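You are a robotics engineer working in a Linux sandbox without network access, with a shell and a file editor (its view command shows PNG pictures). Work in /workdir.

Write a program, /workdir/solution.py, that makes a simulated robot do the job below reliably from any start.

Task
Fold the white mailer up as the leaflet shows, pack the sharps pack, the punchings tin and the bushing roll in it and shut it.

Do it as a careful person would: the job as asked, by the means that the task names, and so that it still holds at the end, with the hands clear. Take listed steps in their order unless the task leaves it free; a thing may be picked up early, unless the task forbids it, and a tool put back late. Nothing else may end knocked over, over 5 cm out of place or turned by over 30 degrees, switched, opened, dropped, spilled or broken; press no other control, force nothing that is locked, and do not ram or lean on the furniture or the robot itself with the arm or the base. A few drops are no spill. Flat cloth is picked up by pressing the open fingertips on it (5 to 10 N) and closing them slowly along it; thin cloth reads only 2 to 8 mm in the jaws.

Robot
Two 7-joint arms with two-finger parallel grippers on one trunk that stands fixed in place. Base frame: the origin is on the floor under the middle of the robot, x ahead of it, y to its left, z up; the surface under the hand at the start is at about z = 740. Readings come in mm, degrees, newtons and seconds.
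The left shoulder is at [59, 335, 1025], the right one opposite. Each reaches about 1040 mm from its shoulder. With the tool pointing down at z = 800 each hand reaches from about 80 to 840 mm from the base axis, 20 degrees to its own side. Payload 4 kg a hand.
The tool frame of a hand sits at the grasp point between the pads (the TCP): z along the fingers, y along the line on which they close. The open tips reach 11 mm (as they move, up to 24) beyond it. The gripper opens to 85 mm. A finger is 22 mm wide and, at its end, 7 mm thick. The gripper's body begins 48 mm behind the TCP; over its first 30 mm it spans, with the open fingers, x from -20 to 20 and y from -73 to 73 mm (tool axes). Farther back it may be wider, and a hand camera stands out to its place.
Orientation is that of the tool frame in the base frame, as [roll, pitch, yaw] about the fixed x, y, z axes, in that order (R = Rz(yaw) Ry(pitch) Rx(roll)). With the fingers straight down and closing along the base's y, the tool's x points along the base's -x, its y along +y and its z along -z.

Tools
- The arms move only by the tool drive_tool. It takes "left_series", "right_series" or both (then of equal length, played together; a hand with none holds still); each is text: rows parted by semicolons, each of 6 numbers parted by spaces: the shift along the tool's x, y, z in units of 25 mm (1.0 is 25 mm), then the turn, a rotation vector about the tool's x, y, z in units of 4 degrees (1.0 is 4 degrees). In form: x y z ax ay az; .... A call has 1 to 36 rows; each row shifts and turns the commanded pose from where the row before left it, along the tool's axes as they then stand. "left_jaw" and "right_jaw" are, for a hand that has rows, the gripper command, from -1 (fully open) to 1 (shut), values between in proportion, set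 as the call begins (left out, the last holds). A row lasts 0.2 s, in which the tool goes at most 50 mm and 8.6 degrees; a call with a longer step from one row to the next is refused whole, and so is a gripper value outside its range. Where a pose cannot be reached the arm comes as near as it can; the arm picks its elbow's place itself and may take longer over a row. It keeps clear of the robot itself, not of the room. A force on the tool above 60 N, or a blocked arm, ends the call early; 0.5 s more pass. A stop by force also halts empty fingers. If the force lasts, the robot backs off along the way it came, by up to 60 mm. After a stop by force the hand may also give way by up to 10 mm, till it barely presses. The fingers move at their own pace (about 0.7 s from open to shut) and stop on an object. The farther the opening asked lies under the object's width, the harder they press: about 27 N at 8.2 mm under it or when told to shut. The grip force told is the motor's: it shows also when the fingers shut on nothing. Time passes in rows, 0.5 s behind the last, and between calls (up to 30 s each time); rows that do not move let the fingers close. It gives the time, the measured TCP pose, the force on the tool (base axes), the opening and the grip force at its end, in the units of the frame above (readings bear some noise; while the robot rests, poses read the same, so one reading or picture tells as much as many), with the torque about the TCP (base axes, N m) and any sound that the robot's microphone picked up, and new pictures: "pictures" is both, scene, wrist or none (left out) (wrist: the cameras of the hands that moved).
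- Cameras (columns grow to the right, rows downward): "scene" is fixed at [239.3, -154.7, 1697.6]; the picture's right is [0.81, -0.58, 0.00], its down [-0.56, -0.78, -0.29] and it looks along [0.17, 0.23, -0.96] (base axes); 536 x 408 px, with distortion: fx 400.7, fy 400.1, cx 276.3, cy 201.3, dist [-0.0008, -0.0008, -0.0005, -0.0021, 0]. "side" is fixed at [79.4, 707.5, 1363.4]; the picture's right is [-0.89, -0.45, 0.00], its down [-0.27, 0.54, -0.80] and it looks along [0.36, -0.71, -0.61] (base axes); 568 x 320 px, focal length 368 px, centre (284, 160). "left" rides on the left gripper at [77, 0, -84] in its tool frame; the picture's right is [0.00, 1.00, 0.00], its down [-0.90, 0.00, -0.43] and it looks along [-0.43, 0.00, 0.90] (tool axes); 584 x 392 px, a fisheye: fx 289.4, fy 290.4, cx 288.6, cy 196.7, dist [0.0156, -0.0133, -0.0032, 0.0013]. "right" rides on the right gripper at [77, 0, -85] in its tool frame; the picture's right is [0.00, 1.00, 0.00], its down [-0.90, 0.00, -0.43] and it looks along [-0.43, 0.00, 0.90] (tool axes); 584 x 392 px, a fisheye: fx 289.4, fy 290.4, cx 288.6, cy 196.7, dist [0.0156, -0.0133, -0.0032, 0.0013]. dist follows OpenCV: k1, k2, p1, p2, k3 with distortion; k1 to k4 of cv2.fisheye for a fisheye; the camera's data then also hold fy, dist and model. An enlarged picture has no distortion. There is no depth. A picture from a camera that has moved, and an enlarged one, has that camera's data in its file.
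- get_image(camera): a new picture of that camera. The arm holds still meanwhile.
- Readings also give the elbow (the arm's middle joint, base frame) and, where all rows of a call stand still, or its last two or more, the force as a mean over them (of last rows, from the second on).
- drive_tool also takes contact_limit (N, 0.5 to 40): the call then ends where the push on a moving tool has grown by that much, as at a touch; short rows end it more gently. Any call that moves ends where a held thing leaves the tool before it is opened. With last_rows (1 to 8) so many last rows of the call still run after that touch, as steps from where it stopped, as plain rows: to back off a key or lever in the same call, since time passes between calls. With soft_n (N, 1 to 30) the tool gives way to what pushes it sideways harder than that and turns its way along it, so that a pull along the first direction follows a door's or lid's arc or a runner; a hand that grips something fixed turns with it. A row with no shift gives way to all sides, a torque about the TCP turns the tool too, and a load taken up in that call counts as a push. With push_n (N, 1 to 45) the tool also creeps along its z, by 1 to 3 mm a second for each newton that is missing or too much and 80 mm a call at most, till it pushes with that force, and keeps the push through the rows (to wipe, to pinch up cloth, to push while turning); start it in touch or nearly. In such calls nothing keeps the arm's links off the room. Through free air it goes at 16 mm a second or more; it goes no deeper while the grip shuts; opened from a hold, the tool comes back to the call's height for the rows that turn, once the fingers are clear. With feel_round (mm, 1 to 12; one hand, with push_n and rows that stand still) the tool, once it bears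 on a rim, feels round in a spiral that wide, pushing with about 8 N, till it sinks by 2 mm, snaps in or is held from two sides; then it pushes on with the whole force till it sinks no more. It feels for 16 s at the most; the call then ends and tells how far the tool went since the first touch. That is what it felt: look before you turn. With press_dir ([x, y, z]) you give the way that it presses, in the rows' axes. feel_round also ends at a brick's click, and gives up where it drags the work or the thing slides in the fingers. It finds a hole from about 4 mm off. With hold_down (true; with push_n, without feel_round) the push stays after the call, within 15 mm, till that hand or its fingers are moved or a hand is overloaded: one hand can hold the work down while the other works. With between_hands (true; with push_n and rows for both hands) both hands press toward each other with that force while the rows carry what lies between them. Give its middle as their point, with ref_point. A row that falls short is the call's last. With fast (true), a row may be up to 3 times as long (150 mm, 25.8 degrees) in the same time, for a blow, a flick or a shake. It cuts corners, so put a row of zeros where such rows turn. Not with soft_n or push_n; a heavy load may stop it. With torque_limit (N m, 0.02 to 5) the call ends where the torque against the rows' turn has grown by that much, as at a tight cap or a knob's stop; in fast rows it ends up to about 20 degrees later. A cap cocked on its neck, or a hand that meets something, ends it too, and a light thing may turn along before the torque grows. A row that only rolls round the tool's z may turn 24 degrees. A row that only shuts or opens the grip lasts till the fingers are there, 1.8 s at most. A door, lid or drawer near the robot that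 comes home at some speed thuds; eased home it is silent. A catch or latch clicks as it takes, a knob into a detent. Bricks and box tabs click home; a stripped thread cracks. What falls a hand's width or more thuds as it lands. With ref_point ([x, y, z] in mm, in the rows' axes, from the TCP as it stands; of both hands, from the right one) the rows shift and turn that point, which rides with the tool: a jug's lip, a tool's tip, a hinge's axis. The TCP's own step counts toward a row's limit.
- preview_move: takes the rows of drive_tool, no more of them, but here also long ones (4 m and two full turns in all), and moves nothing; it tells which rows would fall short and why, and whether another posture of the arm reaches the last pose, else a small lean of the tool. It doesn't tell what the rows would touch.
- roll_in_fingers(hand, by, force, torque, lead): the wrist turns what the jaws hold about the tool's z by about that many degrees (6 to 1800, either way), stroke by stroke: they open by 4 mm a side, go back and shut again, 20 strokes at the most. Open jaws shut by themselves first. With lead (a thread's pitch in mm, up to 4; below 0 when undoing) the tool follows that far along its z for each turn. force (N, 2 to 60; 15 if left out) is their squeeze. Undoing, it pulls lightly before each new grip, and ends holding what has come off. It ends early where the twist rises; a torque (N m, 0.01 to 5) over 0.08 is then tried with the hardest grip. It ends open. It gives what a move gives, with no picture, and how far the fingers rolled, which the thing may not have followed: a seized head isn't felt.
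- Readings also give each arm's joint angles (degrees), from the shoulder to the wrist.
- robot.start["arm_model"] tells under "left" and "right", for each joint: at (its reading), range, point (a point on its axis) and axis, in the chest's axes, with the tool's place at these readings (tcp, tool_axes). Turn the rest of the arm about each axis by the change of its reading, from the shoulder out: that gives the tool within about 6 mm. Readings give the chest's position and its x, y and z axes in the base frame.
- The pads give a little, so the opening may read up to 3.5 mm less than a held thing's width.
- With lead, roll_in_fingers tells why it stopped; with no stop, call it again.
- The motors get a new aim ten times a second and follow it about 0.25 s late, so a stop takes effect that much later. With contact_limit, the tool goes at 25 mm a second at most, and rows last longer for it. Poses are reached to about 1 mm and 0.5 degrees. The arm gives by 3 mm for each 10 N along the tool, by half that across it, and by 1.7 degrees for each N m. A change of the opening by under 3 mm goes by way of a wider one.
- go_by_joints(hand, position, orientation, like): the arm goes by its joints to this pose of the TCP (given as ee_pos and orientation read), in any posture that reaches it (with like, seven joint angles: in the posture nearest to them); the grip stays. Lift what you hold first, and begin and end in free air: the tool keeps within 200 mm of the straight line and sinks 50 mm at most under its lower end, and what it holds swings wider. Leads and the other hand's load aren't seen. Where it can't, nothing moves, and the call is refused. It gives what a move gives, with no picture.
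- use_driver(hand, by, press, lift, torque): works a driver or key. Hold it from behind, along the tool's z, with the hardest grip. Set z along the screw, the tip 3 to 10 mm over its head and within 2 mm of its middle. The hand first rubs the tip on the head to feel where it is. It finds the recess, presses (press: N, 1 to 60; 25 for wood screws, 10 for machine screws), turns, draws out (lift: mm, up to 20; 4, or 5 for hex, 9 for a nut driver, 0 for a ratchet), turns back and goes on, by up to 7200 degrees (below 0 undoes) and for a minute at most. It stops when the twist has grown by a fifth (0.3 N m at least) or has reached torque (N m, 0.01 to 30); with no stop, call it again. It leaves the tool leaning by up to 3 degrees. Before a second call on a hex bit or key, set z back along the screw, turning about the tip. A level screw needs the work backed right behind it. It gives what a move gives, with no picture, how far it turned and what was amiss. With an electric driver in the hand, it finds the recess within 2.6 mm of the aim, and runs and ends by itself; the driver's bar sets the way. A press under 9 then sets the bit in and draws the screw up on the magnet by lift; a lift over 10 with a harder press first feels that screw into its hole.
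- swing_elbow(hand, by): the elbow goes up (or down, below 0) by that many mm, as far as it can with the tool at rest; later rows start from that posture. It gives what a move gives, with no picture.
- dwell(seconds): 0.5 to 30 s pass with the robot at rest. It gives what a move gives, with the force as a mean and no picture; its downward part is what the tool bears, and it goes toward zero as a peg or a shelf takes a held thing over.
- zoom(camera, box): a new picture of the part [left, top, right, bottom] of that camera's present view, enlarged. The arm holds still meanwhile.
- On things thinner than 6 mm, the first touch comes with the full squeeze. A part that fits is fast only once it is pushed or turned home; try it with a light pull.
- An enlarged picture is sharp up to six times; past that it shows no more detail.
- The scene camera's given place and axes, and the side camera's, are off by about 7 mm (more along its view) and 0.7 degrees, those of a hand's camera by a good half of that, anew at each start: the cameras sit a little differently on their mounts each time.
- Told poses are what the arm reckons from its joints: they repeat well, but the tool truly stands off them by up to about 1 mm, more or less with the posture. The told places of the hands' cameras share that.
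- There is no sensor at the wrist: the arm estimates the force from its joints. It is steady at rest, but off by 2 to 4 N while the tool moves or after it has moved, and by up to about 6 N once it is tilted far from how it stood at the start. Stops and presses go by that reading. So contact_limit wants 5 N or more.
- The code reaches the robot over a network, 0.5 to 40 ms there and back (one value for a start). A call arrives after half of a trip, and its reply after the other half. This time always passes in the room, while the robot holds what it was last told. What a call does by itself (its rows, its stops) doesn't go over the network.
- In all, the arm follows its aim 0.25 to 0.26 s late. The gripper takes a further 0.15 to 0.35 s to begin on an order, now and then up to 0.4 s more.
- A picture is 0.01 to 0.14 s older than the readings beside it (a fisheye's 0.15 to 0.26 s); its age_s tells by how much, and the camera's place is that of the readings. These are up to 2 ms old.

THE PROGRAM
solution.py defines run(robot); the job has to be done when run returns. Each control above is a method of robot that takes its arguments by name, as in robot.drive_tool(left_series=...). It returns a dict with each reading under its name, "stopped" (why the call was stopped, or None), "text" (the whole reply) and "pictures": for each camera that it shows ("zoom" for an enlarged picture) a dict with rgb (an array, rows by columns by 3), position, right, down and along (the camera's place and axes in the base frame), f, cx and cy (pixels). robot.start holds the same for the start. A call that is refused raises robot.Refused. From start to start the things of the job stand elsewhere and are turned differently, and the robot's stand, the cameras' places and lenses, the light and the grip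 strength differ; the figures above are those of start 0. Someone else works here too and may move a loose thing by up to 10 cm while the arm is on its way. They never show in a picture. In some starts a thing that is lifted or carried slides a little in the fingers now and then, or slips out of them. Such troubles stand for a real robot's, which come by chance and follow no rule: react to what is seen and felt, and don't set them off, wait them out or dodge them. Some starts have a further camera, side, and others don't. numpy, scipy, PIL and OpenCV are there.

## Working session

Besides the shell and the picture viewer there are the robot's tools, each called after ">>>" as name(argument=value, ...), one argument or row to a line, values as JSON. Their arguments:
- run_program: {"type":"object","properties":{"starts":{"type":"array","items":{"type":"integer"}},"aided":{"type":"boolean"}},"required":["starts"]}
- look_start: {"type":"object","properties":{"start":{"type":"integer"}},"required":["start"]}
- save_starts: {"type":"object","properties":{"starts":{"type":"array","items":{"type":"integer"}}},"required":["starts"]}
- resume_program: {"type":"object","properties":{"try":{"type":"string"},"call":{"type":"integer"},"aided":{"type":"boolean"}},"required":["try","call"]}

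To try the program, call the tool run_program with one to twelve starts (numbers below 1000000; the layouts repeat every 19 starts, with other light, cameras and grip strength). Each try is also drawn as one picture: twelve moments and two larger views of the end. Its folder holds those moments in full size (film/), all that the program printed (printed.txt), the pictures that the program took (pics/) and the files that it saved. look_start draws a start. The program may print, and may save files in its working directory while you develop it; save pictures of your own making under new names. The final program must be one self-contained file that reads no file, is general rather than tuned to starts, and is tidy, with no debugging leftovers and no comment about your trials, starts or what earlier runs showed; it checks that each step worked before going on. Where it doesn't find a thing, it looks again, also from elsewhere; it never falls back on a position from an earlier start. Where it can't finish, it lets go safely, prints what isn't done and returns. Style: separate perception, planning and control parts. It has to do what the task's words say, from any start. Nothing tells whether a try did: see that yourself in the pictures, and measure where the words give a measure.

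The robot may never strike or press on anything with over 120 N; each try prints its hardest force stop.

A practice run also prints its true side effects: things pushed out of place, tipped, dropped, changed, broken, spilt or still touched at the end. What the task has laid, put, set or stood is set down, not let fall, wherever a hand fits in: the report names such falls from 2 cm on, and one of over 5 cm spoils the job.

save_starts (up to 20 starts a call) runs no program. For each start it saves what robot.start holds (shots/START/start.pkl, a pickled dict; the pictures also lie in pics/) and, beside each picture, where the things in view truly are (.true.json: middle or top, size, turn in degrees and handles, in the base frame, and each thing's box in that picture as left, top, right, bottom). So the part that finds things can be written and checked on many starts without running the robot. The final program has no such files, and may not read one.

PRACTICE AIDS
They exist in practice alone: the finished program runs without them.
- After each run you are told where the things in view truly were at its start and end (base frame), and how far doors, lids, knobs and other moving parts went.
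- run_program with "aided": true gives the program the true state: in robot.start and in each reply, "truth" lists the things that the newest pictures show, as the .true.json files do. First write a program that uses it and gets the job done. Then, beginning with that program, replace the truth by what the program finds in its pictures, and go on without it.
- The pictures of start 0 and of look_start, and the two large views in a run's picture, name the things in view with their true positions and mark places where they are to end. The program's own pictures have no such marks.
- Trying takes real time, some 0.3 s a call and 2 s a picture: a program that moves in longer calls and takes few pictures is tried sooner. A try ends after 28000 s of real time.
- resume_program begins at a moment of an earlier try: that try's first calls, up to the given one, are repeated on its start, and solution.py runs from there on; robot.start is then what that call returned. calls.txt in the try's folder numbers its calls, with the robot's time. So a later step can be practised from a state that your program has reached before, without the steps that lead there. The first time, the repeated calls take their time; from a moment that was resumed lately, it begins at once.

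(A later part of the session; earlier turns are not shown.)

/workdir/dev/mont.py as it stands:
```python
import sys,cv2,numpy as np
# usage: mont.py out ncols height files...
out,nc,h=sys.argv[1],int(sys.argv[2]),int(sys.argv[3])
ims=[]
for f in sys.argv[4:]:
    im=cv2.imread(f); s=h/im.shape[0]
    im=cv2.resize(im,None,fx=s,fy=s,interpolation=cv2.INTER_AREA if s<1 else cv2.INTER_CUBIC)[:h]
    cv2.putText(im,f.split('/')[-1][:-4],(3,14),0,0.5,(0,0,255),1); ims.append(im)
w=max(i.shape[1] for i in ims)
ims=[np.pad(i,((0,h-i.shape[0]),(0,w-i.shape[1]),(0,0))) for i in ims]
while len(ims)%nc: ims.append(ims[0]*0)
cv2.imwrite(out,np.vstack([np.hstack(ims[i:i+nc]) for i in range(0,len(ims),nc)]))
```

>>> run_program(
  starts=[0],
  aided=true,
)

```text
start 0: the program ran to its end; ended at 7 s after 21 calls; force stops 0; side effects: none; picture: runs/003_start0/film.png
truly, at the start (base frame, mm): white mailer middle [350.0, 154.0, 741.0], turned -103.0 degrees; sharps pack middle [571.0, -112.0, 748.0], turned -138.0 degrees; white mailer inside top [354.0, 153.0, 743.0], turned -103.0 degrees; punchings tin middle [428.0, -92.0, 749.0], turned -154.0 degrees; bushing roll middle [351.0, -126.0, 748.0], turned -115.0 degrees; white mailer left lid wing middle [544.0, 215.0, 741.0], turned to 0.0 degrees (shut 90.0, open 0.0); white mailer left back ear middle [460.0, 248.0, 741.0], turned to 0.0 degrees (shut 90.0, open 0.0); care kit case middle [467.0, -295.0, 754.0], turned -90.0 degrees; white mailer lid middle [520.0, 115.0, 741.0], turned to -0.0 degrees (shut 90.0, open 0.0); white mailer back wall middle [436.0, 134.0, 741.0], turned to -0.0 degrees (shut 90.0, open 0.0); white mailer left outer wall middle [377.0, 273.0, 741.0], turned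 to -0.0 degrees (shut 90.0, open 0.0); white mailer tuck flap middle [601.0, 97.0, 741.0], turned to -0.0 degrees (shut 90.0, open 0.0); white mailer left wall top middle [384.0, 305.0, 741.0], turned to 0.0 degrees (shut 90.0, open 0.0); white mailer left inner wall middle [391.0, 336.0, 741.0], turned to 0.0 degrees (shut 90.0, open 0.0); white mailer right lid wing middle [498.0, 14.0, 741.0], turned to 0.0 degrees (shut 90.0, open 0.0); white mailer right back ear middle [409.0, 21.0, 741.0], turned to 0.0 degrees (shut 90.0, open 0.0)
truly, at the end (base frame, mm): white mailer middle [350.0, 154.0, 741.0], turned -103.0 degrees; sharps pack middle [571.0, -112.0, 748.0], turned -138.0 degrees; white mailer inside top [354.0, 153.0, 743.0], turned -103.0 degrees; punchings tin middle [428.0, -92.0, 749.0], turned -154.0 degrees; bushing roll middle [351.0, -126.0, 748.0], turned -115.0 degrees; white mailer front wall middle [264.0, 173.0, 741.0], turned to 0.0 degrees (shut 90.0, open 0.0); small cleaner bottle middle [537.0, -500.0, 786.0], turned -90.0 degrees; white mailer back wall middle [436.0, 134.0, 741.0], turned to -0.0 degrees (shut 90.0, open 0.0); white mailer right outer wall middle [323.0, 34.0, 741.0], turned to -0.0 degrees (shut 90.0, open 0.0); humidity gauge middle [397.0, -500.0, 755.0], turned -90.0 degrees; white mailer right front ear middle [240.0, 60.0, 741.0], turned to -0.0 degrees (shut 90.0, open 0.0); white mailer left outer wall middle [377.0, 273.0, 741.0], turned to -0.0 degrees (shut 90.0, open 0.0); care kit case middle [467.0, -295.0, 754.0], turned -90.0 degrees; white mailer left front ear middle [291.0, 286.0, 741.0], turned to -0.0 degrees (shut 90.0, open 0.0); white mailer right wall top middle [316.0, 2.0, 741.0], turned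 to 0.0 degrees (shut 90.0, open 0.0); white mailer right back ear middle [409.0, 21.0, 741.0], turned to 0.0 degrees (shut 90.0, open 0.0)
truly, parts that move: white mailer left lid wing turns from 90 (shut) to 0 (open) degrees: 0 at the start, 0 to 0 on the way, 0 at the end; white mailer left back ear turns from 90 (shut) to 0 (open) degrees: 0 at the start, 0 to 0 on the way, 0 at the end; white mailer lid turns from 90 (shut) to 0 (open) degrees: -0 at the start, -0 to -0 on the way, -0 at the end; white mailer back wall turns from 90 (shut) to 0 (open) degrees: -0 at the start, -0 to -0 on the way, -0 at the end; white mailer left outer wall turns from 90 (shut) to 0 (open) degrees: -0 at the start, -0 to -0 on the way, -0 at the end; white mailer tuck flap turns from 90 (shut) to 0 (open) degrees: -0 at the start, -0 to -0 on the way, -0 at the end; white mailer left wall top turns from 90 (shut) to 0 (open) degrees: 0 at the start, 0 to 0 on the way, 0 at the end; white mailer left inner wall turns from 90 (shut) to 0 (open) degrees: 0 at the start, 0 to 0 on the way, 0 at the end
```

```bash
cd /workdir; ls runs/003_start0; cat > dev/ortho.py <<'EOF'
import pickle,numpy as np,cv2
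out,T=pickle.load(open('runs/003_start0/z.pkl','rb'))
def proj(c,P):
    d=P-c['position']; x=d@c['right']; y=d@c['down']; z=d@c['along']
    return c['cx']+c['f']*x/z, c['cy']+c['f']*y/z
def ortho(cams,O,U,V,w,h):
    u,v=np.meshgrid(np.arange(w),np.arange(h)); P=O+u[...,None]*U+v[...,None]*V
    acc=np.zeros((h,w,3)); wt=np.zeros((h,w))+1e-9
    for c in cams:
        x,y=proj(c,P); H,W=c['rgb'].shape[:2]
        m=np.clip(np.minimum(np.minimum(x,W-1-x),np.minimum(y,H-1-y)),0,None)**2
        acc+=cv2.remap(c['rgb'],x.astype('f'),y.astype('f'),cv2.INTER_LINEAR)*m[...,None]; wt+=m
    return (acc/wt[...,None]).astype(np.uint8)[:,:,::-1].copy()
a=np.radians(-102.8); X=np.array([np.cos(a),np.sin(a),0]); Y=np.array([-np.sin(a),np.cos(a),0])
s=3.0
O=np.array([350,154,743.])-200*X+320*Y
im=ortho(out[:9],O,X/s,-Y/s,int(400*s),int(450*s))
cv2.imwrite('dev/blank.png',im)
im=ortho(out[9:18],np.array([850,380,1020.]),np.array([0,-1,0])/3,np.array([-0.5,0,-0.866])/3,1500,1150)
cv2.imwrite('dev/leaf.png',im)
print(out[0]['f'],out[0]['rgb'].shape)
EOF
python dev/ortho.py; python - <<'EOF'
import json,glob,numpy as np,collections
A=collections.defaultdict(list)
for s in range(19):
    T={}
    for f in glob.glob(f'/workdir/shots/{s}/pics/*.true.json'):
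        for t in json.load(open(f))['things']: T[t['name']]=t
    m=T['white mailer']; a=np.radians(m['yaw']); R=np.array([[np.cos(a),np.sin(a),0],[-np.sin(a),np.cos(a),0],[0,0,1]])
    for n,t in T.items():
        if 'pivot' in t and 'mailer' in n:
            A[n].append(np.r_[R@(np.array(t['pivot'])-m['centre']),R@(np.array(t['centre'])-m['centre']),R@t['axis'],R@(np.array(t.get('handles',[m['centre']])[0])-m['centre'])])
np.set_printoptions(precision=1,suppress=True,linewidth=200)
for n in sorted(A): print(n[13:].ljust(18),len(A[n]),np.mean(A[n],0))
EOF
```

```text
calls.txt
film
film.png
pics
printed.txt
solution.py
z.pkl
2366.5 (408, 536, 3)
back wall          19 [ 0.1 58.9  0.   0.  88.2  0.   1.  -0.   0.   0.   0.   0. ]
front wall         11 [  0.  -59.1   0.   -0.1 -87.7   0.   -1.    0.    0.    0.    0.    0. ]
left back ear      19 [ -90.    88.7    0.  -116.    86.8    0.     0.     1.     0.  -136.8   82.9    0. ]
left front ear     9 [ -90.1  -88.4    0.  -116.2  -86.4    0.     0.     1.     0.  -137.   -82.4    0. ]
left inner wall    10 [-158.2    0.3    0.  -186.7    0.2    0.     0.     1.     0.  -207.4    0.4    0. ]
left lid wing      13 [ -82.2  172.8    0.  -103.4  175.7    0.    -0.     1.     0.  -123.2  188.1    0. ]
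left outer wall    16 [ -93.2    0.3    0.  -122.5   -0.     0.     0.     1.     0.     0.     0.     0. ]
left wall top      12 [-151.4    0.4    0.  -155.     0.5    0.     0.     1.     0.     0.     0.     0. ]
lid                15 [ -0.  117.    0.    0.  174.5   0.    1.   -0.    0.    0.    0.    0. ]
right back ear     13 [ 90.   88.6   0.  116.1  86.7   0.   -0.   -1.    0.  136.9  82.5   0. ]
right front ear    5 [ 89.5 -88.7   0.  115.5 -86.9   0.   -0.   -1.    0.  136.4 -83.2   0. ]
right inner wall   9 [158.   -0.2   0.  186.6  -0.2   0.   -0.   -1.    0.  207.2  -0.2   0. ]
right lid wing     11 [ 82.1 172.6   0.  103.2 175.7   0.   -0.   -1.    0.  123.  188.2   0. ]
right outer wall   7 [ 93.4  -0.2   0.  122.5  -0.6   0.   -0.   -1.    0.    0.    0.    0. ]
right wall top     4 [151.1  -0.3   0.  154.6   0.    0.   -0.   -1.    0.    0.    0.    0. ]
tuck flap          8 [ -0.  231.7   0.   -0.1 257.3   0.    1.   -0.    0.   -0.1 274.7   0. ]
```

View /workdir/dev/blank.png

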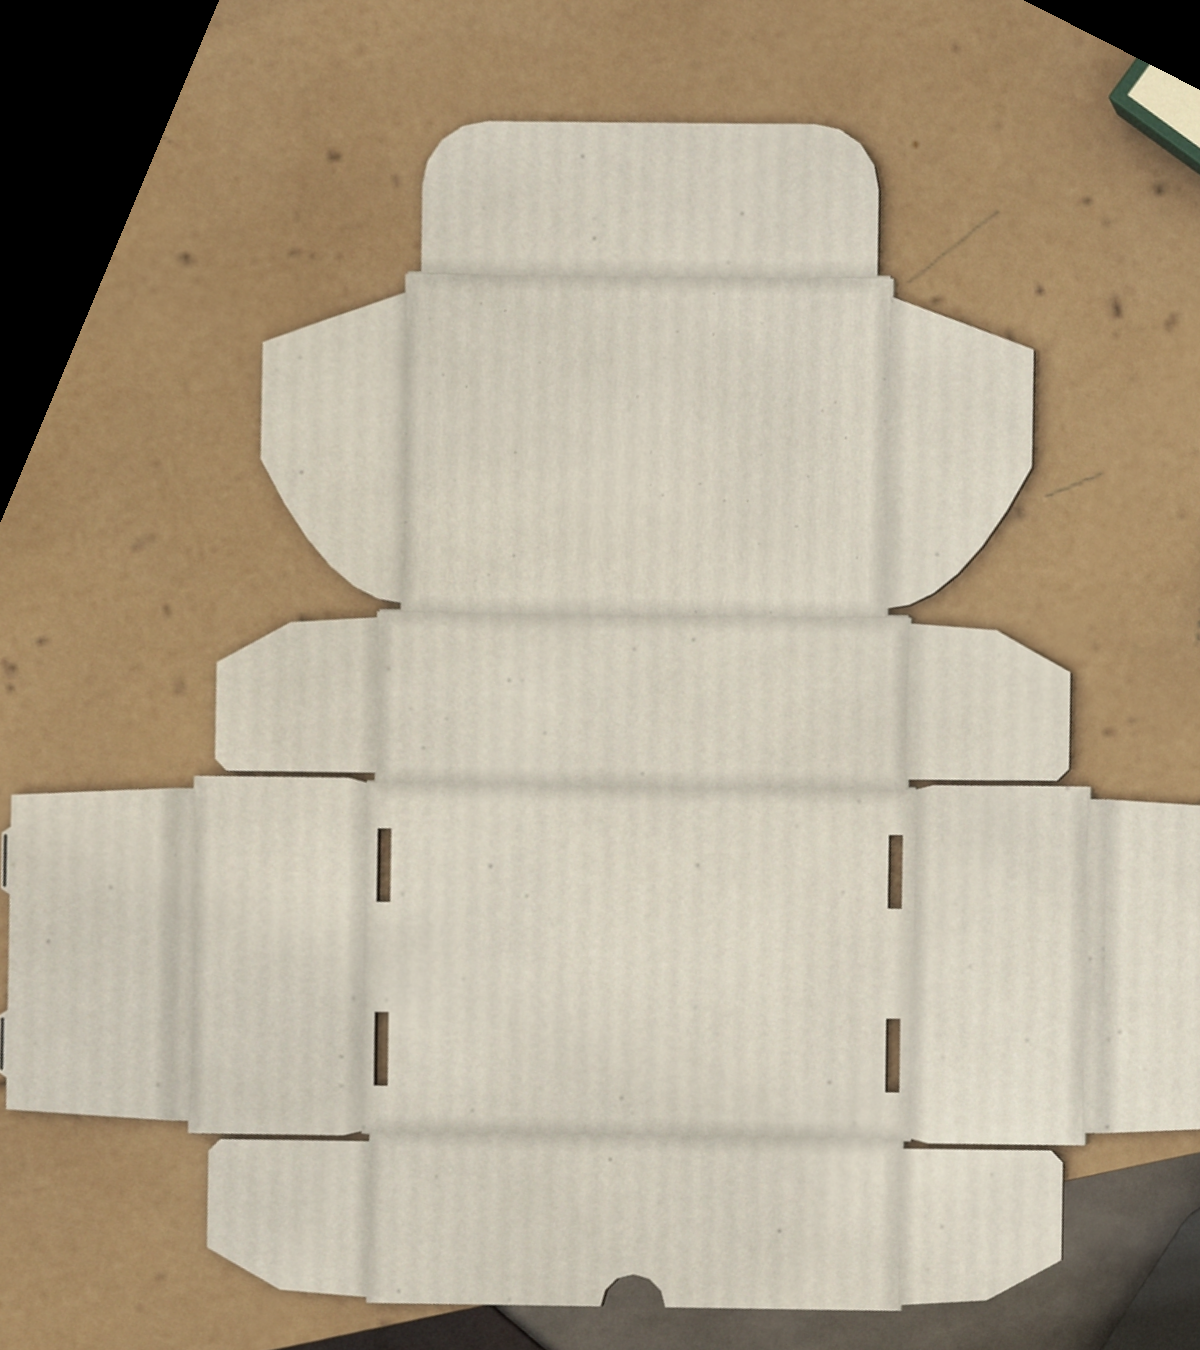

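View /workdir/dev/leaf.png

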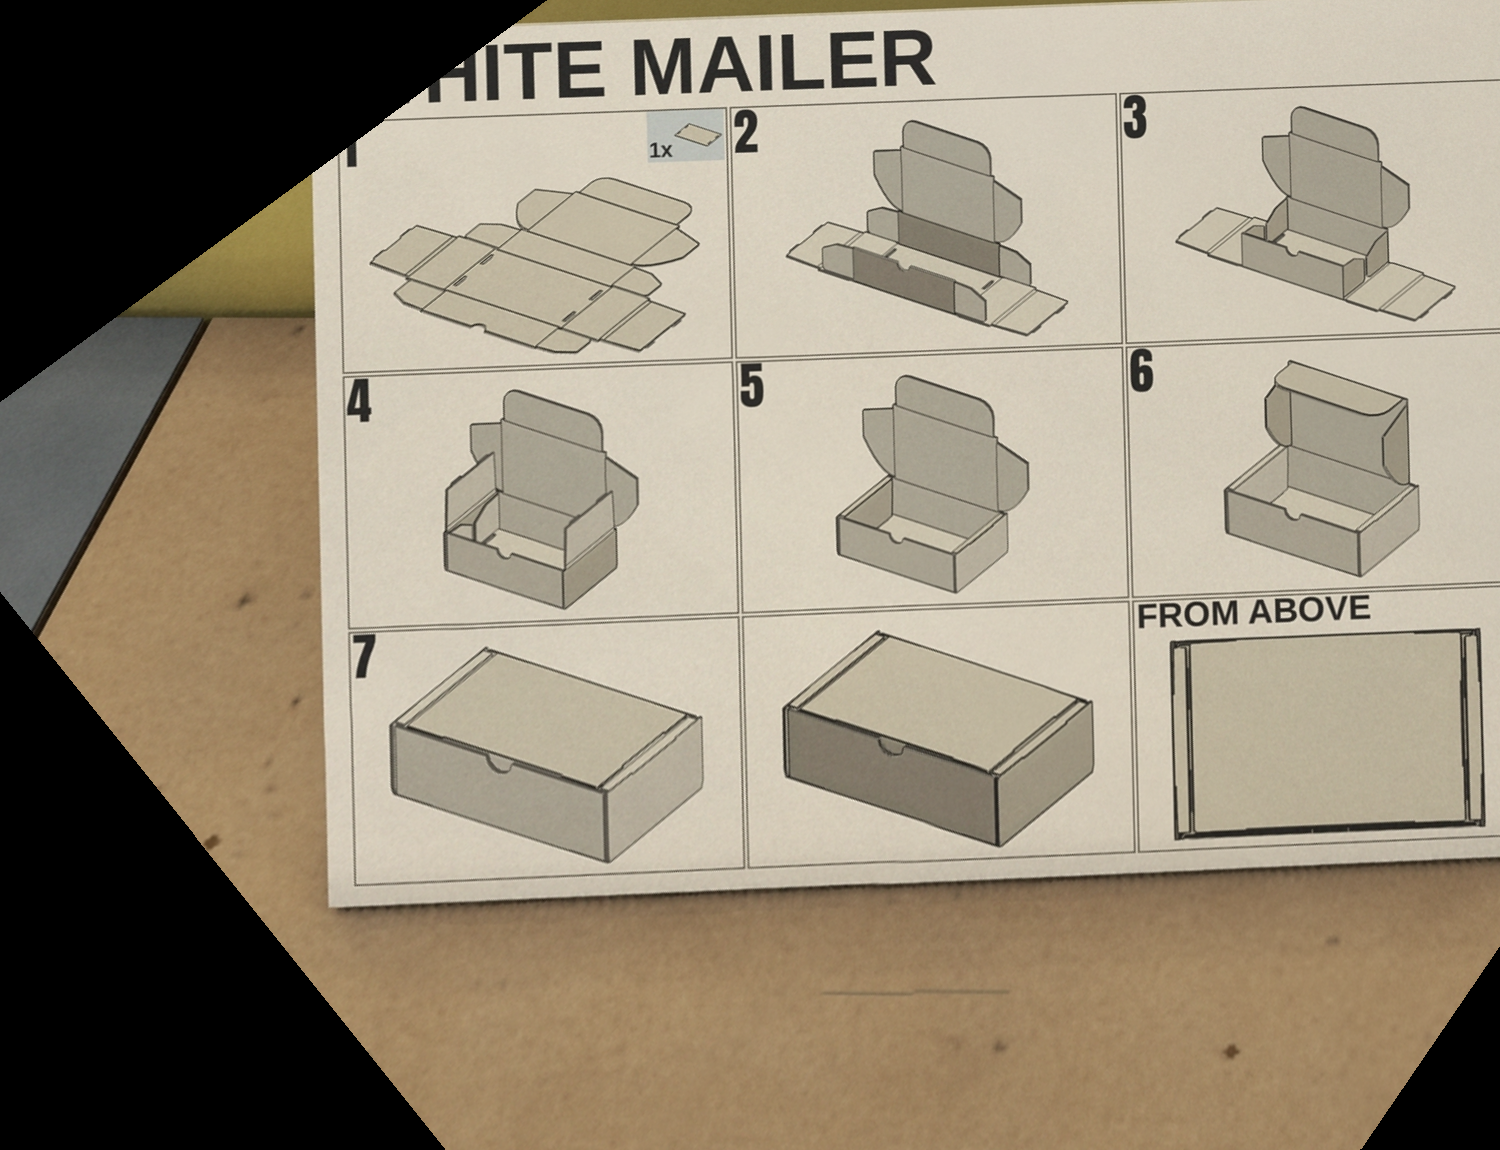

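```bash
cd /workdir; cat > dev/lib0.py <<'EOF'
import numpy as np, cv2, json, pickle
from scipy.spatial.transform import Rotation as Rot
np.set_printoptions(precision=1, suppress=True, linewidth=200)
def rpy(a): return Rot.from_euler('xyz', a, degrees=True).as_matrix()
def rv(v): return Rot.from_rotvec(np.radians(v)).as_matrix()
def rlog(R): return np.degrees(Rot.from_matrix(R).as_rotvec())
def Rx(a): return rv([a,0,0])
def Ry(a): return rv([0,a,0])
def Rz(a): return rv([0,0,a])
def V(*a): return np.array(a, float)
DOWN = rpy([180, 0, 180])
LOG = open('log.txt', 'w')
def log(*a): print(*a, file=LOG, flush=True)
def cam(az):
    """tool down, camera (tool x) toward azimuth az"""
    return Rz(az) @ np.diag([1., -1, -1])
TIP = V(0, 0, 24)
SH = {'front wall':'F','back wall':'B','lid':'lid','tuck flap':'tuck','left front ear':'LFe','left back ear':'LBe','right front ear':'RFe','right back ear':'RBe',
 'left outer wall':'Lo','left wall top':'Lt','left inner wall':'Li','right outer wall':'Ro','right wall top':'Rt','right inner wall':'Ri','left lid wing':'Lw','right lid wing':'Rw'}
class Bot:
    def __init__(s, robot):
        s.r = robot; s.last = robot.start; s.T = {}; s.n = 0
        s.cmd = {h: s.pose(h) for h in ('left', 'right')}
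        s.note(s.last); s.O = np.zeros(3); s.M = np.eye(3)
    def note(s, r):
        for t in r.get('truth', []): s.T[t['name']] = t
    def frame(s):
        m = s.T['white mailer']; s.O = V(m['centre'][0], m['centre'][1], 740); s.M = Rz(m['yaw'])
    def pose(s, h):
        return np.array(s.last[h+'_ee_pos'], float), rpy(s.last[h+'_orientation'])
    def W(s, p, R, ref=TIP):
        R = s.M @ R
        return s.O + s.M @ np.array(p, float) - R @ ref, R
    def tip(s, h, ref=TIP):
        p, R = s.pose(h); return s.M.T @ (p + R @ ref - s.O)
    def sync(s, h): s.cmd[h] = s.pose(h)
    def move(s, step=40, turn=8, **kw):
        goals = {h: kw.pop(h) for h in ('left', 'right') if h in kw}
        goals = {h: [s.cmd[h]] + (g if isinstance(g, list) else [g]) for h, g in goals.items()}
        K = max(len(g) for g in goals.values()); path = {h: [s.cmd[h]] for h in goals}
        for g in goals.values(): g += [g[-1]] * (K - len(g))
        for k in range(1, K):
            n = max(max(1, int(np.ceil(np.linalg.norm(g[k][0]-g[k-1][0])/step)), int(np.ceil(np.linalg.norm(rlog(g[k-1][1].T@g[k][1]))/turn))) for g in goals.values())
            for h, g in goals.items():
                (p0, R0), (p, R) = g[k-1], g[k]; w = rlog(R0.T@R)
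                path[h] += [(p0 + (p-p0)*i/n, R0@rv(w*i/n)) for i in range(1, n+1)]
        N = len(next(iter(path.values()))) - 1
        for a in range(0, N, 36):
            e = min(N, a+36); k2 = dict(kw)
            if e < N: k2.pop('pictures', None)
            for h, P in path.items():
                k2[h+'_series'] = ';'.join(' '.join('%.5f' % x for x in [*(P[i][1].T@(P[i+1][0]-P[i][0])/25), *(rlog(P[i][1].T@P[i+1][1])/4)]) for i in range(a, e))
                s.cmd[h] = P[e]
            s.last = s.r.drive_tool(**k2); s.note(s.last); s.n += 1
            extra = [l for l in s.last['text'].split('\n') if not l.startswith(('time_s','left_','right_','chest','left joints','right joints'))]
            if extra or s.last['stopped']: log('   !!', s.last['stopped'], extra)
            if s.last['stopped']:
                for h in path: s.sync(h)
                break
        return s.last
    def show(s, tag='', hands=('left','right')):
        log(s.n, tag, *['%s %s F%s w%.1f' % (h[0], s.tip(h), s.M.T@s.last[h+'_contact_force'], s.last[h+'_width']) for h in hands])
    def zoom(s, camera, p=(0,30,30), r=200):
        c = s.cams[camera]; d = s.O + s.M@np.array(p,float) - c['position']; z = d@c['along']
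        x, y, k = c['cx']+c['f']*(d@c['right'])/z, c['cy']+c['f']*(d@c['down'])/z, c['f']*r/z
        H, W = c['rgb'].shape[:2]; s.n += 1
        return s.r.zoom(camera=camera, box=[int(max(0,x-k)), int(max(0,y-k*H/W)), int(min(W,x+k)), int(min(H,y+k*H/W))])
    def state(s, tag='', cams=('side',), p=(0,30,30), r=200):
        if not hasattr(s, 'cams'):
            s.cams = dict(s.r.start.get('pictures') or {})
            for c in ('scene','side'):
                if c not in s.cams: s.cams[c] = s.r.get_image(camera=c)['pictures'][c]; s.n += 1
        T = {}
        for c in cams:
            if c in ('left','right'): z = s.r.get_image(camera=c); s.n += 1
            else: z = s.zoom(c, p, r)
            s.note(z); T.update({t['name']: t for t in z.get('truth', [])})
        m = T.get('white mailer', {})
        log(s.n, '#', tag, 't%.0f' % z['time_s'] if 'time_s' in z else '', m.get('centre'), m.get('yaw'), m.get('tilt'), ' '.join('%s=%.0f' % (v, T['white mailer '+k]['now']) for k, v in SH.items() if 'white mailer '+k in T))
EOF
cat > dev/e1.py <<'EOF'
def run(robot):
    b = Bot(robot); b.frame(); W = b.W
    RL = cam(180); RR = cam(-90)
    b.move(left=W([-60,20,60], Ry(-25)@cam(-180)), right=W([45,-135,60], RR), left_jaw=1, right_jaw=1); b.show('above')
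    for i in range(2): b.move(left=b.cmd['left'], right=b.cmd['right']); b.show('zero')
    b.move(right=W([45,-135,10], RR)); b.show('r10')
    for z in (3,2,1,0,-1,-2,-3,-3,-3,1): b.move(right=W([45,-135,z], RR)); b.show('z%d'%z,['right'])
    b.move(left=W([-60,20,12], Ry(-25)@cam(-180))); b.show('l')
    b.move(left=[b.cmd['left']]*8, push_n=12, hold_down=True); b.show('hold')
    for y in (-131,-130,-129,-128,-127,-126): b.move(right=W([45,y,1], RR)); b.show('y%d'%y)
    b.state('touch',p=(0,-60,20),r=150)
    def P(a,r=56): return W([45,-59-r*np.cos(np.radians(a))-11,1+r*np.sin(np.radians(a))],RR)
    b.move(right=[P(a) for a in range(2,31,2)]); b.show('30'); b.state('30',p=(0,-60,20),r=150)
    b.move(right=[W([45,-100,25],RR),W([45,-72,30],RR)],step=5); b.show('90'); b.state('90',p=(0,-60,20),r=150)
    b.move(right=[W([45,-135,30],RR)],step=10); b.show('off'); b.state('off',p=(0,-60,20),r=150)
    robot.dwell(seconds=10); b.state('off10',p=(0,-60,20),r=150)
    b.move(right=[W([45,-72,40],RR),W([45,-50,40],RR)],step=8); b.show('120'); b.state('120',p=(0,-60,20),r=150)
    b.move(right=[W([45,-135,40],RR)],step=10); b.show('off'); b.state('off',p=(0,-60,20),r=150)
    b.move(right=[W([45,-50,40],RR),W([45,-32,25],RR)],step=8); b.show('150'); b.state('150',p=(0,-60,20),r=150)
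    b.move(right=[W([45,-50,45],RR),W([45,-135,45],RR)],step=10); b.show('off'); b.state('off',p=(0,-60,20),r=150)
    robot.dwell(seconds=20); b.state('off20',cams=('side','scene','left','right'))
EOF
cat dev/lib0.py dev/e1.py > solution.py
```

```text
(no output)
```

>>> run_program(
  starts=[10],
  aided=true,
)

```text
start 10: the program ran to its end; ended at 71 s after 44 calls; force stops 0; side effects: spares mailer is still touched; picture: runs/004_start10/film.png
truly, at the start (base frame, mm): white mailer middle [482.0, 26.0, 741.0], turned -81.0 degrees; sharps pack middle [668.0, -240.0, 748.0], turned -158.0 degrees; white mailer inside top [486.0, 27.0, 743.0], turned -81.0 degrees; punchings tin middle [369.0, -191.0, 749.0], turned 174.0 degrees; bushing roll middle [652.0, -148.0, 748.0], turned 136.0 degrees; care kit case middle [517.0, -395.0, 754.0], turned -90.0 degrees; white mailer left outer wall middle [464.0, 147.0, 741.0], turned to -0.0 degrees (shut 90.0, open 0.0); white mailer front wall middle [396.0, 13.0, 741.0], turned to 0.0 degrees (shut 90.0, open 0.0); white mailer left front ear middle [379.0, 128.0, 741.0], turned to -0.0 degrees (shut 90.0, open 0.0); white mailer left wall top middle [459.0, 179.0, 741.0], turned to 0.0 degrees (shut 90.0, open 0.0); white mailer back wall middle [570.0, 40.0, 741.0], turned to -0.0 degrees (shut 90.0, open 0.0); white mailer left back ear middle [550.0, 154.0, 741.0], turned to 0.0 degrees (shut 90.0, open 0.0); small cleaner bottle middle [587.0, -600.0, 786.0], turned -90.0 degrees; white mailer left inner wall middle [454.0, 211.0, 741.0], turned to 0.0 degrees (shut 90.0, open 0.0); white mailer right inner wall middle [511.0, -158.0, 741.0], turned to 0.0 degrees (shut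 90.0, open 0.0); humidity gauge middle [447.0, -600.0, 755.0], turned -90.0 degrees
truly, at the end (base frame, mm): white mailer middle [483.0, 25.0, 741.0], turned -81.0 degrees; sharps pack middle [668.0, -240.0, 748.0], turned -158.0 degrees; white mailer inside top [487.0, 25.0, 743.0], turned -81.0 degrees; punchings tin middle [369.0, -191.0, 749.0], turned 174.0 degrees; bushing roll middle [652.0, -148.0, 748.0], turned 136.0 degrees; white mailer left outer wall middle [464.0, 146.0, 741.0], turned to 0.0 degrees (shut 90.0, open 0.0); white mailer left back ear middle [551.0, 153.0, 742.0], turned to 0.0 degrees (shut 90.0, open 0.0); white mailer front wall middle [397.0, 11.0, 742.0], turned to 0.3 degrees (shut 90.0, open 0.0); white mailer left wall top middle [459.0, 178.0, 742.0], turned to -0.0 degrees (shut 90.0, open 0.0); white mailer back wall middle [570.0, 38.0, 741.0], turned to 0.0 degrees (shut 90.0, open 0.0); white mailer right front ear middle [416.0, -103.0, 742.0], turned to -0.0 degrees (shut 90.0, open 0.0); white mailer left front ear middle [380.0, 126.0, 742.0], turned to -0.0 degrees (shut 90.0, open 0.0); white mailer left inner wall middle [454.0, 209.0, 742.0], turned to -0.0 degrees (shut 90.0, open 0.0); white mailer left lid wing middle [641.0, 154.0, 741.0], turned to 0.0 degrees (shut 90.0, open 0.0); white mailer right outer wall middle [502.0, -96.0, 742.0], turned to 0.0 degrees (shut 90.0, open 0.0); white mailer lid middle [656.0, 52.0, 742.0], turned to -0.0 degrees (shut 90.0, open 0.0)
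truly, parts that move: white mailer left outer wall turns from 90 (shut) to 0 (open) degrees: -0 at the start, -0 to -0 on the way, 0 at the end; white mailer front wall turns from 90 (shut) to 0 (open) degrees: 0 at the start, 0 to 0.3 on the way, 0.3 at the end; white mailer left front ear turns from 90 (shut) to 0 (open) degrees: -0 at the start, -0 to -0 on the way, -0 at the end; white mailer left wall top turns from 90 (shut) to 0 (open) degrees: 0 at the start, 0 to 0 on the way, -0 at the end; white mailer back wall turns from 90 (shut) to 0 (open) degrees: -0 at the start, -0 to -0 on the way, 0 at the end; white mailer left back ear turns from 90 (shut) to 0 (open) degrees: 0 at the start, 0 to 0 on the way, 0 at the end; white mailer left inner wall turns from 90 (shut) to 0 (open) degrees: 0 at the start, 0 to 0 on the way, -0 at the end; white mailer right inner wall turns from 90 (shut) to 0 (open) degrees: 0 at the start, 0 to 0 on the way, -0 at the end
```

```bash
cd /workdir; R=$(ls -d runs/* | tail -1); cat $R/log.txt; cat $R/printed.txt; ls $R/pics | grep png | tr '\n' ' '
```

```text
   !! None ['left hand out of reach, approached as far as the arm can: row 11 (row 11: joint 7 at its end (1 is at the shoulder); short by 6.0 mm and 2.0 degrees)']
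1 above l [-59.5  20.7  66.3] F[-1.2  0.3  1.2] w0.0 r [  45.4 -135.3   59.6] F[ 0.5 -0.7 -0.2] w0.0
2 zero l [-59.7  19.2  66.3] F[-0.9  0.7  1.6] w0.0 r [  45.6 -135.2   59.8] F[ 1.1 -0.4 -0.4] w0.0
3 zero l [-59.7  19.3  66.4] F[-0.7  0.8  1.5] w0.0 r [  45.6 -135.2   59.8] F[ 1.   0.  -0.3] w0.0
4 r10 l [-59.7  19.2  66.4] F[-1.3  0.6  1.4] w0.0 r [  45.3 -135.4    9.1] F[2.1 1.1 0.7] w0.0
5 z3 r [  44.9 -135.1    2.8] F[ 0.8  0.3 -1. ] w0.0
6 z2 r [  45.  -135.1    1.6] F[ 0.1  1.  -0.5] w0.0
7 z1 r [  45.  -135.1    0.6] F[ 1.9  2.  -0.2] w0.0
8 z0 r [  44.7 -135.     0.2] F[0.8 1.  2.7] w0.0
9 z-1 r [  44.9 -135.2    0.2] F[-0.5  1.9  3.6] w0.0
10 z-2 r [  45.  -135.3    0.2] F[0.4 0.3 6.7] w0.0
11 z-3 r [  45.  -135.3    0.2] F[ 0.6 -0.1  9.2] w0.0
12 z-3 r [  45.  -135.3    0.2] F[0.4 0.  9.1] w0.0
13 z-3 r [  45.  -135.3    0.2] F[ 0.4 -0.1  9.1] w0.0
14 z1 r [  45.2 -135.6    0.2] F[-0.2  1.1  2.5] w0.0
15 l l [-60.   19.   17.7] F[-1.4 -1.8  1.7] w0.0 r [  45.  -135.3    0.2] F[0.7 1.8 2.4] w0.0
16 hold l [-54.2  19.3   7. ] F[-3.2 -2.2 10.5] w0.0 r [  45.  -135.4    0.2] F[0.5 2.1 1.5] w0.0
17 y-131 l [-53.7  19.3   7. ] F[-1.9 -3.1 12.6] w0.0 r [  45.  -132.2    0.7] F[-0.8 -0.5  0.6] w0.0
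18 y-130 l [-53.7  19.3   7. ] F[-1.6 -3.2 12.3] w0.0 r [  45.1 -130.7    0.6] F[-2.4 -0.1  0.6] w0.0
19 y-129 l [-53.7  19.3   7. ] F[-1.6 -2.9 12.3] w0.0 r [  45.5 -129.1    0.5] F[-0.8 -0.6  1.7] w0.0
20 y-128 l [-53.7  19.3   7. ] F[-1.6 -2.9 12.3] w0.0 r [  45.4 -128.3    0.9] F[-0.8 -0.3  1.3] w0.0
21 y-127 l [-53.7  19.3   7. ] F[-1.8 -2.9 12.4] w0.0 r [  44.7 -127.2    1.1] F[-1.5  0.1  0.7] w0.0
22 y-126 l [-53.7  19.3   7. ] F[-1.9 -2.9 12.5] w0.0 r [  45.2 -126.6    1.1] F[-0.3 -1.2  0.9] w0.0
23 # touch  [483.0, 25.0, 741.0] -81.0 0 F=0 B=0 LFe=0 LBe=0 RFe=-0 Lo=0 Lt=-0 Li=-0 Ro=0 Rt=-0 Lw=0
24 30 l [-53.7  19.3   7. ] F[-1.3 -2.7 12.4] w0.0 r [  44.9 -118.7   29. ] F[0.8 0.8 1.2] w0.0
25 # 30  [483.0, 25.0, 741.0] -81.0 0 F=0 B=0 LFe=0 LBe=0 RFe=-0 Lo=0 Lt=-0 Li=-0 Ro=0 Rt=-0 Lw=0
26 90 l [-53.6  19.4   7. ] F[-1.3 -2.8 12.3] w0.0 r [ 45.1 -72.7  29.1] F[1.1 0.4 1.4] w0.0
27 # 90  [483.0, 25.0, 741.0] -81.0 0 F=0 B=0 LFe=0 LBe=0 RFe=-0 Lo=0 Lt=-0 Li=-0 Ro=0 Rt=-0 Lw=0
28 off l [-53.5  19.4   7. ] F[-1.4 -2.6 12.6] w0.0 r [  45.3 -135.6   29.6] F[0.6 0.8 1.1] w0.0
29 # off  [483.0, 25.0, 741.0] -81.0 0 F=0 B=0 lid=-0 LFe=0 LBe=0 RFe=-0 Lo=0 Lt=-0 Li=-0 Ro=0 Lw=0
30 # off10  [483.0, 25.0, 741.0] -81.0 0 F=0 B=0 lid=-0 LFe=0 LBe=0 RFe=-0 Lo=0 Lt=-0 Li=-0 Ro=0 Lw=0
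31 120 l [-53.6  19.4   7. ] F[-1.  -2.7 12.3] w0.0 r [ 44.7 -50.4  38.9] F[ 0.2 -0.6  0.6] w0.0
32 # 120  [483.0, 25.0, 741.0] -81.0 0 F=0 B=0 LFe=0 LBe=0 RFe=-0 Lo=0 Lt=-0 Li=-0 Ro=0 Rt=-0 Ri=-0
33 off l [-53.5  19.5   7. ] F[-1.  -2.7 12.2] w0.0 r [  45.  -135.4   39.1] F[0.3 0.7 0.6] w0.0
34 # off  [483.0, 25.0, 741.0] -81.0 0 F=0 B=0 lid=-0 LFe=0 LBe=0 RFe=-0 Lo=0 Lt=-0 Li=-0 Ro=0 Lw=0
35 150 l [-53.6  19.4   7.2] F[-1.  -2.7 12.1] w0.0 r [ 45.3 -32.3  23.6] F[0.1 1.1 0.9] w0.0
36 # 150  [483.0, 25.0, 741.0] -81.0 0 F=0 B=0 LFe=0 LBe=0 RFe=-0 RBe=0 Lo=0 Lt=-0 Li=-0 Ro=0 Rt=-0
37 off l [-53.6  19.4   7.1] F[-2.1 -2.3 11.8] w0.0 r [  45.  -135.5   44.2] F[-0.7  1.5  0.1] w0.0
38 # off  [483.0, 25.0, 741.0] -81.0 0 F=0 B=0 lid=-0 LFe=0 LBe=0 RFe=-0 Lo=0 Lt=-0 Li=-0 Ro=0 Lw=0
42 # off20  [483.0, 25.0, 741.0] -81.0 0 F=0 B=0 lid=-0 LFe=-0 LBe=0 RFe=-0 Lo=0 Lt=-0 Li=-0 Ro=0 Lw=0
000_left.png 000_right.png 000_scene.png 000_side.png 026_zoom.png 029_zoom.png 031_zoom.png 033_zoom.png 036_zoom.png 038_zoom.png 041_zoom.png 043_zoom.png 046_zoom.png 049_zoom.png 050_zoom.png 051_left.png 052_right.png 
```

```bash
cd /workdir; P=runs/004_start10/pics; python dev/mont.py dev/v.png 2 400 $P/026_zoom.png $P/050_zoom.png $P/051_left.png $P/052_right.png; python -c "
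import pickle
for s in range(19):
    d=pickle.load(open(f'shots/{s}/start.pkl','rb'))
    print(s,d['left_joint angles'],d['right_joint angles'],d['left_orientation'],d['pictures']['side']['position'].round())
"
```

```text
0 [-8.8, 26.2, -37.5, 83.1, 16.1, 76.1, 150.3] [-17.2, 31.4, -54.0, 83.1, 25.5, 78.3, 142.2] [180.0, 0.0, -179.9] [  79.  708. 1363.]
1 [-8.9, 24.7, -34.7, 85.2, 14.3, 74.5, 152.8] [-8.8, 30.3, -46.0, 76.6, 21.4, 81.9, 143.9] [180.0, 0.0, -179.9] [ 193.  618. 1530.]
2 [0.4, 18.7, -35.6, 85.4, 11.0, 79.3, 143.4] [-14.1, 29.6, -49.6, 80.5, 22.3, 80.0, 144.5] [180.0, 0.0, -179.9] [ 246.  620. 1517.]
3 [-8.3, 24.2, -33.2, 85.0, 13.4, 74.8, 153.7] [-24.3, 33.7, -63.0, 86.5, 30.3, 78.3, 139.1] [-179.9, 0.0, -179.7] [ 204.  722. 1429.]
4 [-24.9, 20.5, -44.6, 90.8, 14.7, 74.7, 158.1] [32.5, 25.6, 49.0, 93.7, -20.3, 70.0, -159.2] [180.0, 0.0, -179.9] [ 685. -456. 1596.]
5 [-2.6, 29.0, -34.5, 80.2, 16.4, 75.9, 147.4] [-26.0, 26.9, -54.1, 90.3, 22.4, 74.3, 148.7] [180.0, 0.0, -180.0] [ 331.  801. 1373.]
6 [38.9, 17.8, -5.8, 86.0, 1.8, 76.2, 135.1] [27.2, 23.7, 52.3, 92.1, -19.4, 73.8, -151.8] [-179.9, 0.0, -180.0] [ 196.  484. 1470.]
7 [-7.0, 24.5, -34.7, 79.0, 13.9, 80.7, 152.5] [-10.6, 32.0, -47.9, 81.1, 23.7, 77.3, 141.9] [180.0, 0.1, 180.0] [ -31. -428. 1470.]
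8 [4.5, 33.0, -31.3, 77.4, 17.1, 74.2, 143.7] [-16.1, 31.4, -48.6, 89.2, 24.5, 70.5, 143.3] [-180.0, 0.0, 180.0] [ 590.  645. 1502.]
9 [-36.4, 25.6, -66.6, 84.1, 23.4, 85.5, 150.1] [-2.0, 32.1, -37.6, 80.2, 19.7, 74.3, 143.4] [-180.0, 0.0, -179.9] [ 159.  747. 1501.]
10 [20.1, 24.2, -19.5, 80.0, 8.1, 77.1, 140.2] [28.8, 27.4, 52.2, 92.4, -22.6, 71.4, -152.4] [-180.0, 0.0, -180.0] [ 264.  593. 1859.]
11 [-1.0, 21.9, -43.0, 80.5, 14.7, 83.3, 138.4] [41.6, 29.3, 68.7, 88.0, -27.5, 81.5, -151.3] [-179.8, 0.0, -180.0] [ 287. 1052. 1538.]
12 [-2.4, 13.9, -31.5, 89.1, 7.3, 79.1, 150.2] [-17.0, 31.1, -53.6, 83.0, 25.3, 78.4, 142.3] [180.0, 0.0, 180.0] [ 225. -630. 1304.]
13 [-9.0, 25.6, -36.1, 84.1, 15.2, 75.4, 151.6] [-22.4, 32.7, -62.4, 82.1, 28.9, 82.3, 140.0] [180.0, -0.1, 180.0] [-151. -576. 1782.]
14 [-0.6, 15.3, -32.4, 85.0, 8.2, 82.0, 148.0] [-8.4, 32.9, -46.6, 80.4, 23.9, 76.7, 141.0] [-180.0, 0.0, 180.0] [  25.  836. 1802.]
15 [22.6, 36.0, -16.5, 51.9, 9.6, 93.2, 144.5] [29.3, 28.4, 52.9, 93.2, -23.6, 70.4, -151.6] [-180.0, 0.0, 180.0] [ 295.  632. 1452.]
16 [26.4, 23.1, -11.4, 71.3, 4.5, 86.0, 142.8] [120.3, -39.8, 77.0, 94.2, 38.8, 94.9, 136.9] [-180.0, 0.0, -180.0] [ 215.  520. 1417.]
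17 [-17.4, 19.7, -36.0, 89.0, 11.9, 75.1, 159.8] [-0.4, 20.2, -38.0, 86.5, 12.6, 77.5, 141.4] [179.9, 0.0, 180.0] [ 257.  889. 1811.]
18 [-4.2, 20.3, -42.5, 86.6, 13.8, 78.5, 140.7] [-25.5, 32.5, -60.4, 90.2, 29.0, 74.4, 141.1] [-180.0, 0.0, -180.0] [ 181. 1048. 1611.]
```

View /workdir/dev/v.png

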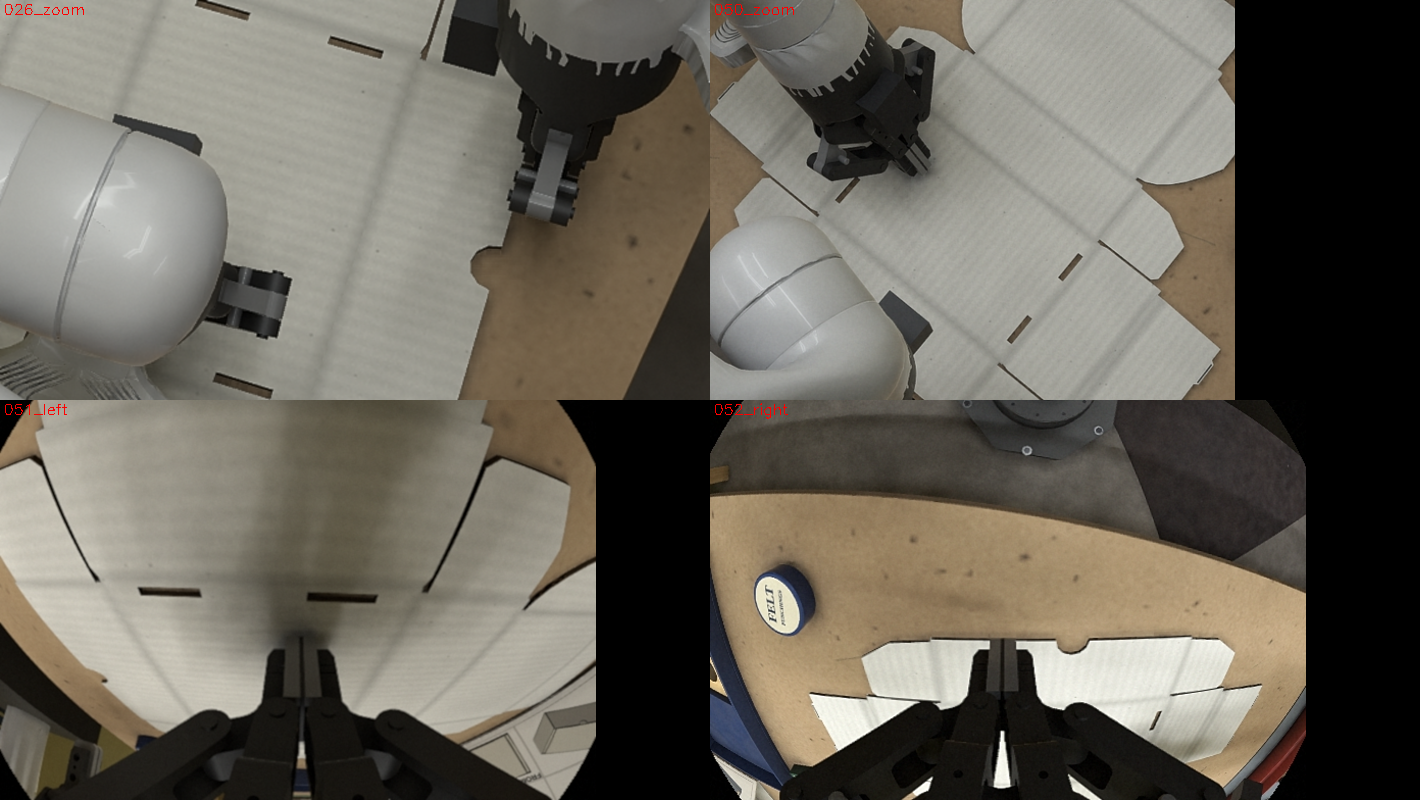

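View /workdir/runs/004_start10/film.png

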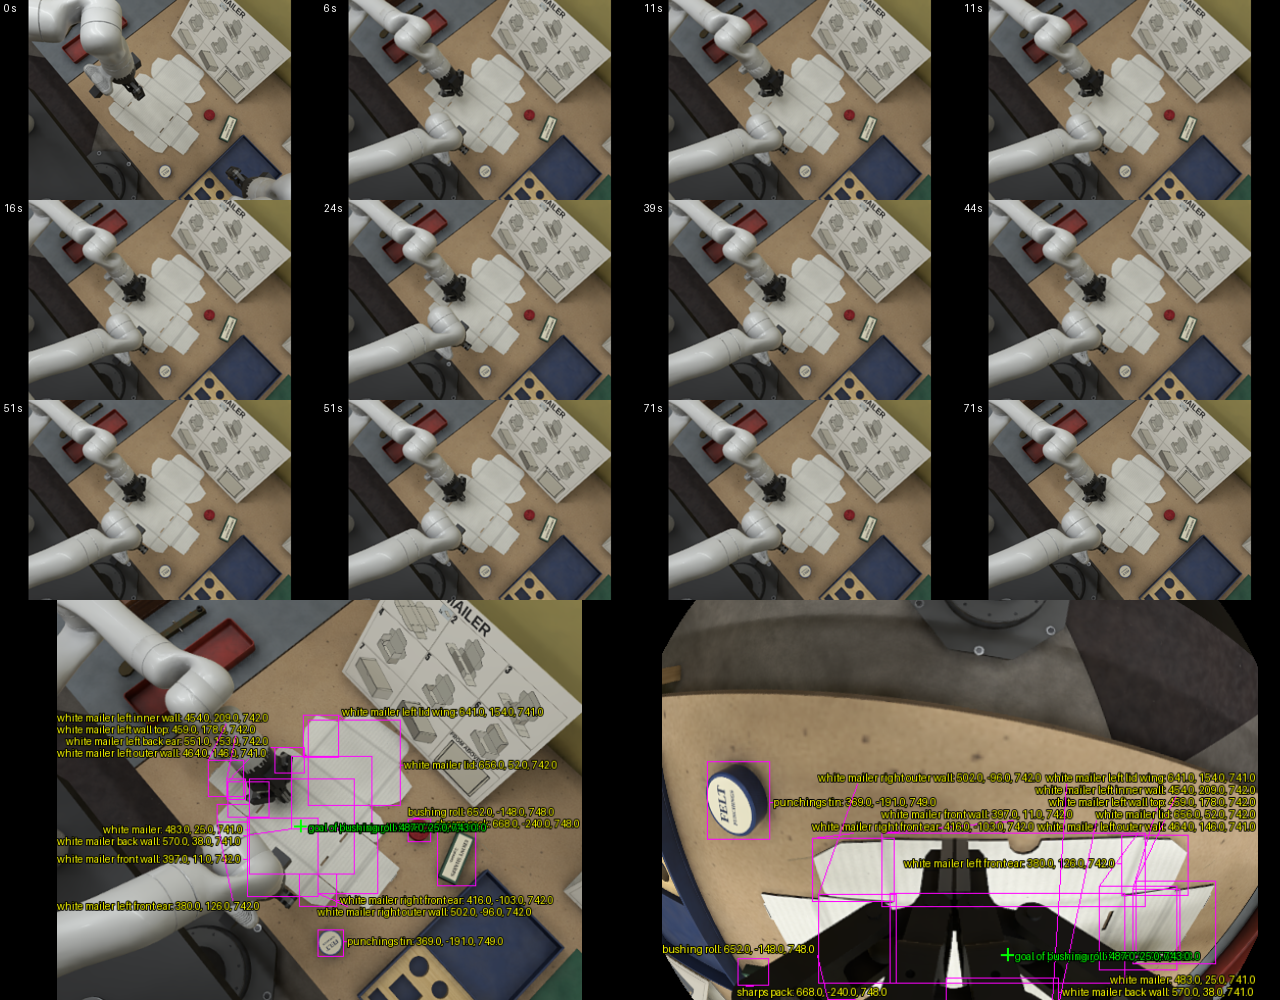

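```bash
cd /workdir; cat > dev/e1.py <<'EOF'
def run(robot):
    b = Bot(robot); b.frame(); W = b.W
    RL = Ry(-25)@cam(-130); RR = cam(-90)
    b.move(left=W([-40,20,60], RL), right=W([45,-135,60], RR), left_jaw=1, right_jaw=1); b.show('above')
    b.move(right=W([45,-135,1], RR), left=W([-40,20,10], RL),step=15); b.show('r10')
    b.move(left=W([-40,20,0], RL),step=3); b.show('hold')
    for y in (-127,-126,-125,-124.5,-124,-123.5,-123): 
        b.move(right=W([45,y,1], RR)); b.show('y%.1f'%y)
        if (b.M.T@b.last['right_contact_force'])[1]<-3.5: break
    r0=-y-70
    S=lambda t:b.state(t,p=(0,-60,20),r=150)
    def P(a,r=r0): return W([45,-59-r*np.cos(np.radians(a))-11,1+r*np.sin(np.radians(a))],RR)
    b.move(right=[P(a) for a in range(2,11,2)]); b.show('10'); S('10')
    b.move(right=[P(a) for a in range(12,31,2)]); b.show('30'); S('30')
    b.move(right=[W([45,-100,25],RR),W([45,-72,30],RR)],step=5); b.show('90'); S('90')
    b.move(right=[W([45,-135,30],RR)],step=10); b.show('off'); S('off')
    robot.dwell(seconds=10); S('off10')
    b.move(right=[W([45,-72,30],RR),W([45,-50,40],RR)],step=8); b.show('120'); S('120')
    b.move(right=[W([45,-135,30],RR)],step=10); b.show('off'); S('off')
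    b.move(right=[W([45,-50,40],RR),W([45,-32,25],RR)],step=8); b.show('150'); S('150')
    b.move(right=[W([45,-50,45],RR),W([45,-135,45],RR)],step=10); b.show('off'); S('off')
    robot.dwell(seconds=20); S('off20')
EOF
cat dev/lib0.py dev/e1.py > solution.py; cat > dev/last.sh <<'EOF'
R=$(ls -d /workdir/runs/* | tail -1); echo $R; cat $R/log.txt; cat $R/printed.txt | tail -20
EOF
```

```text
(no output)
```

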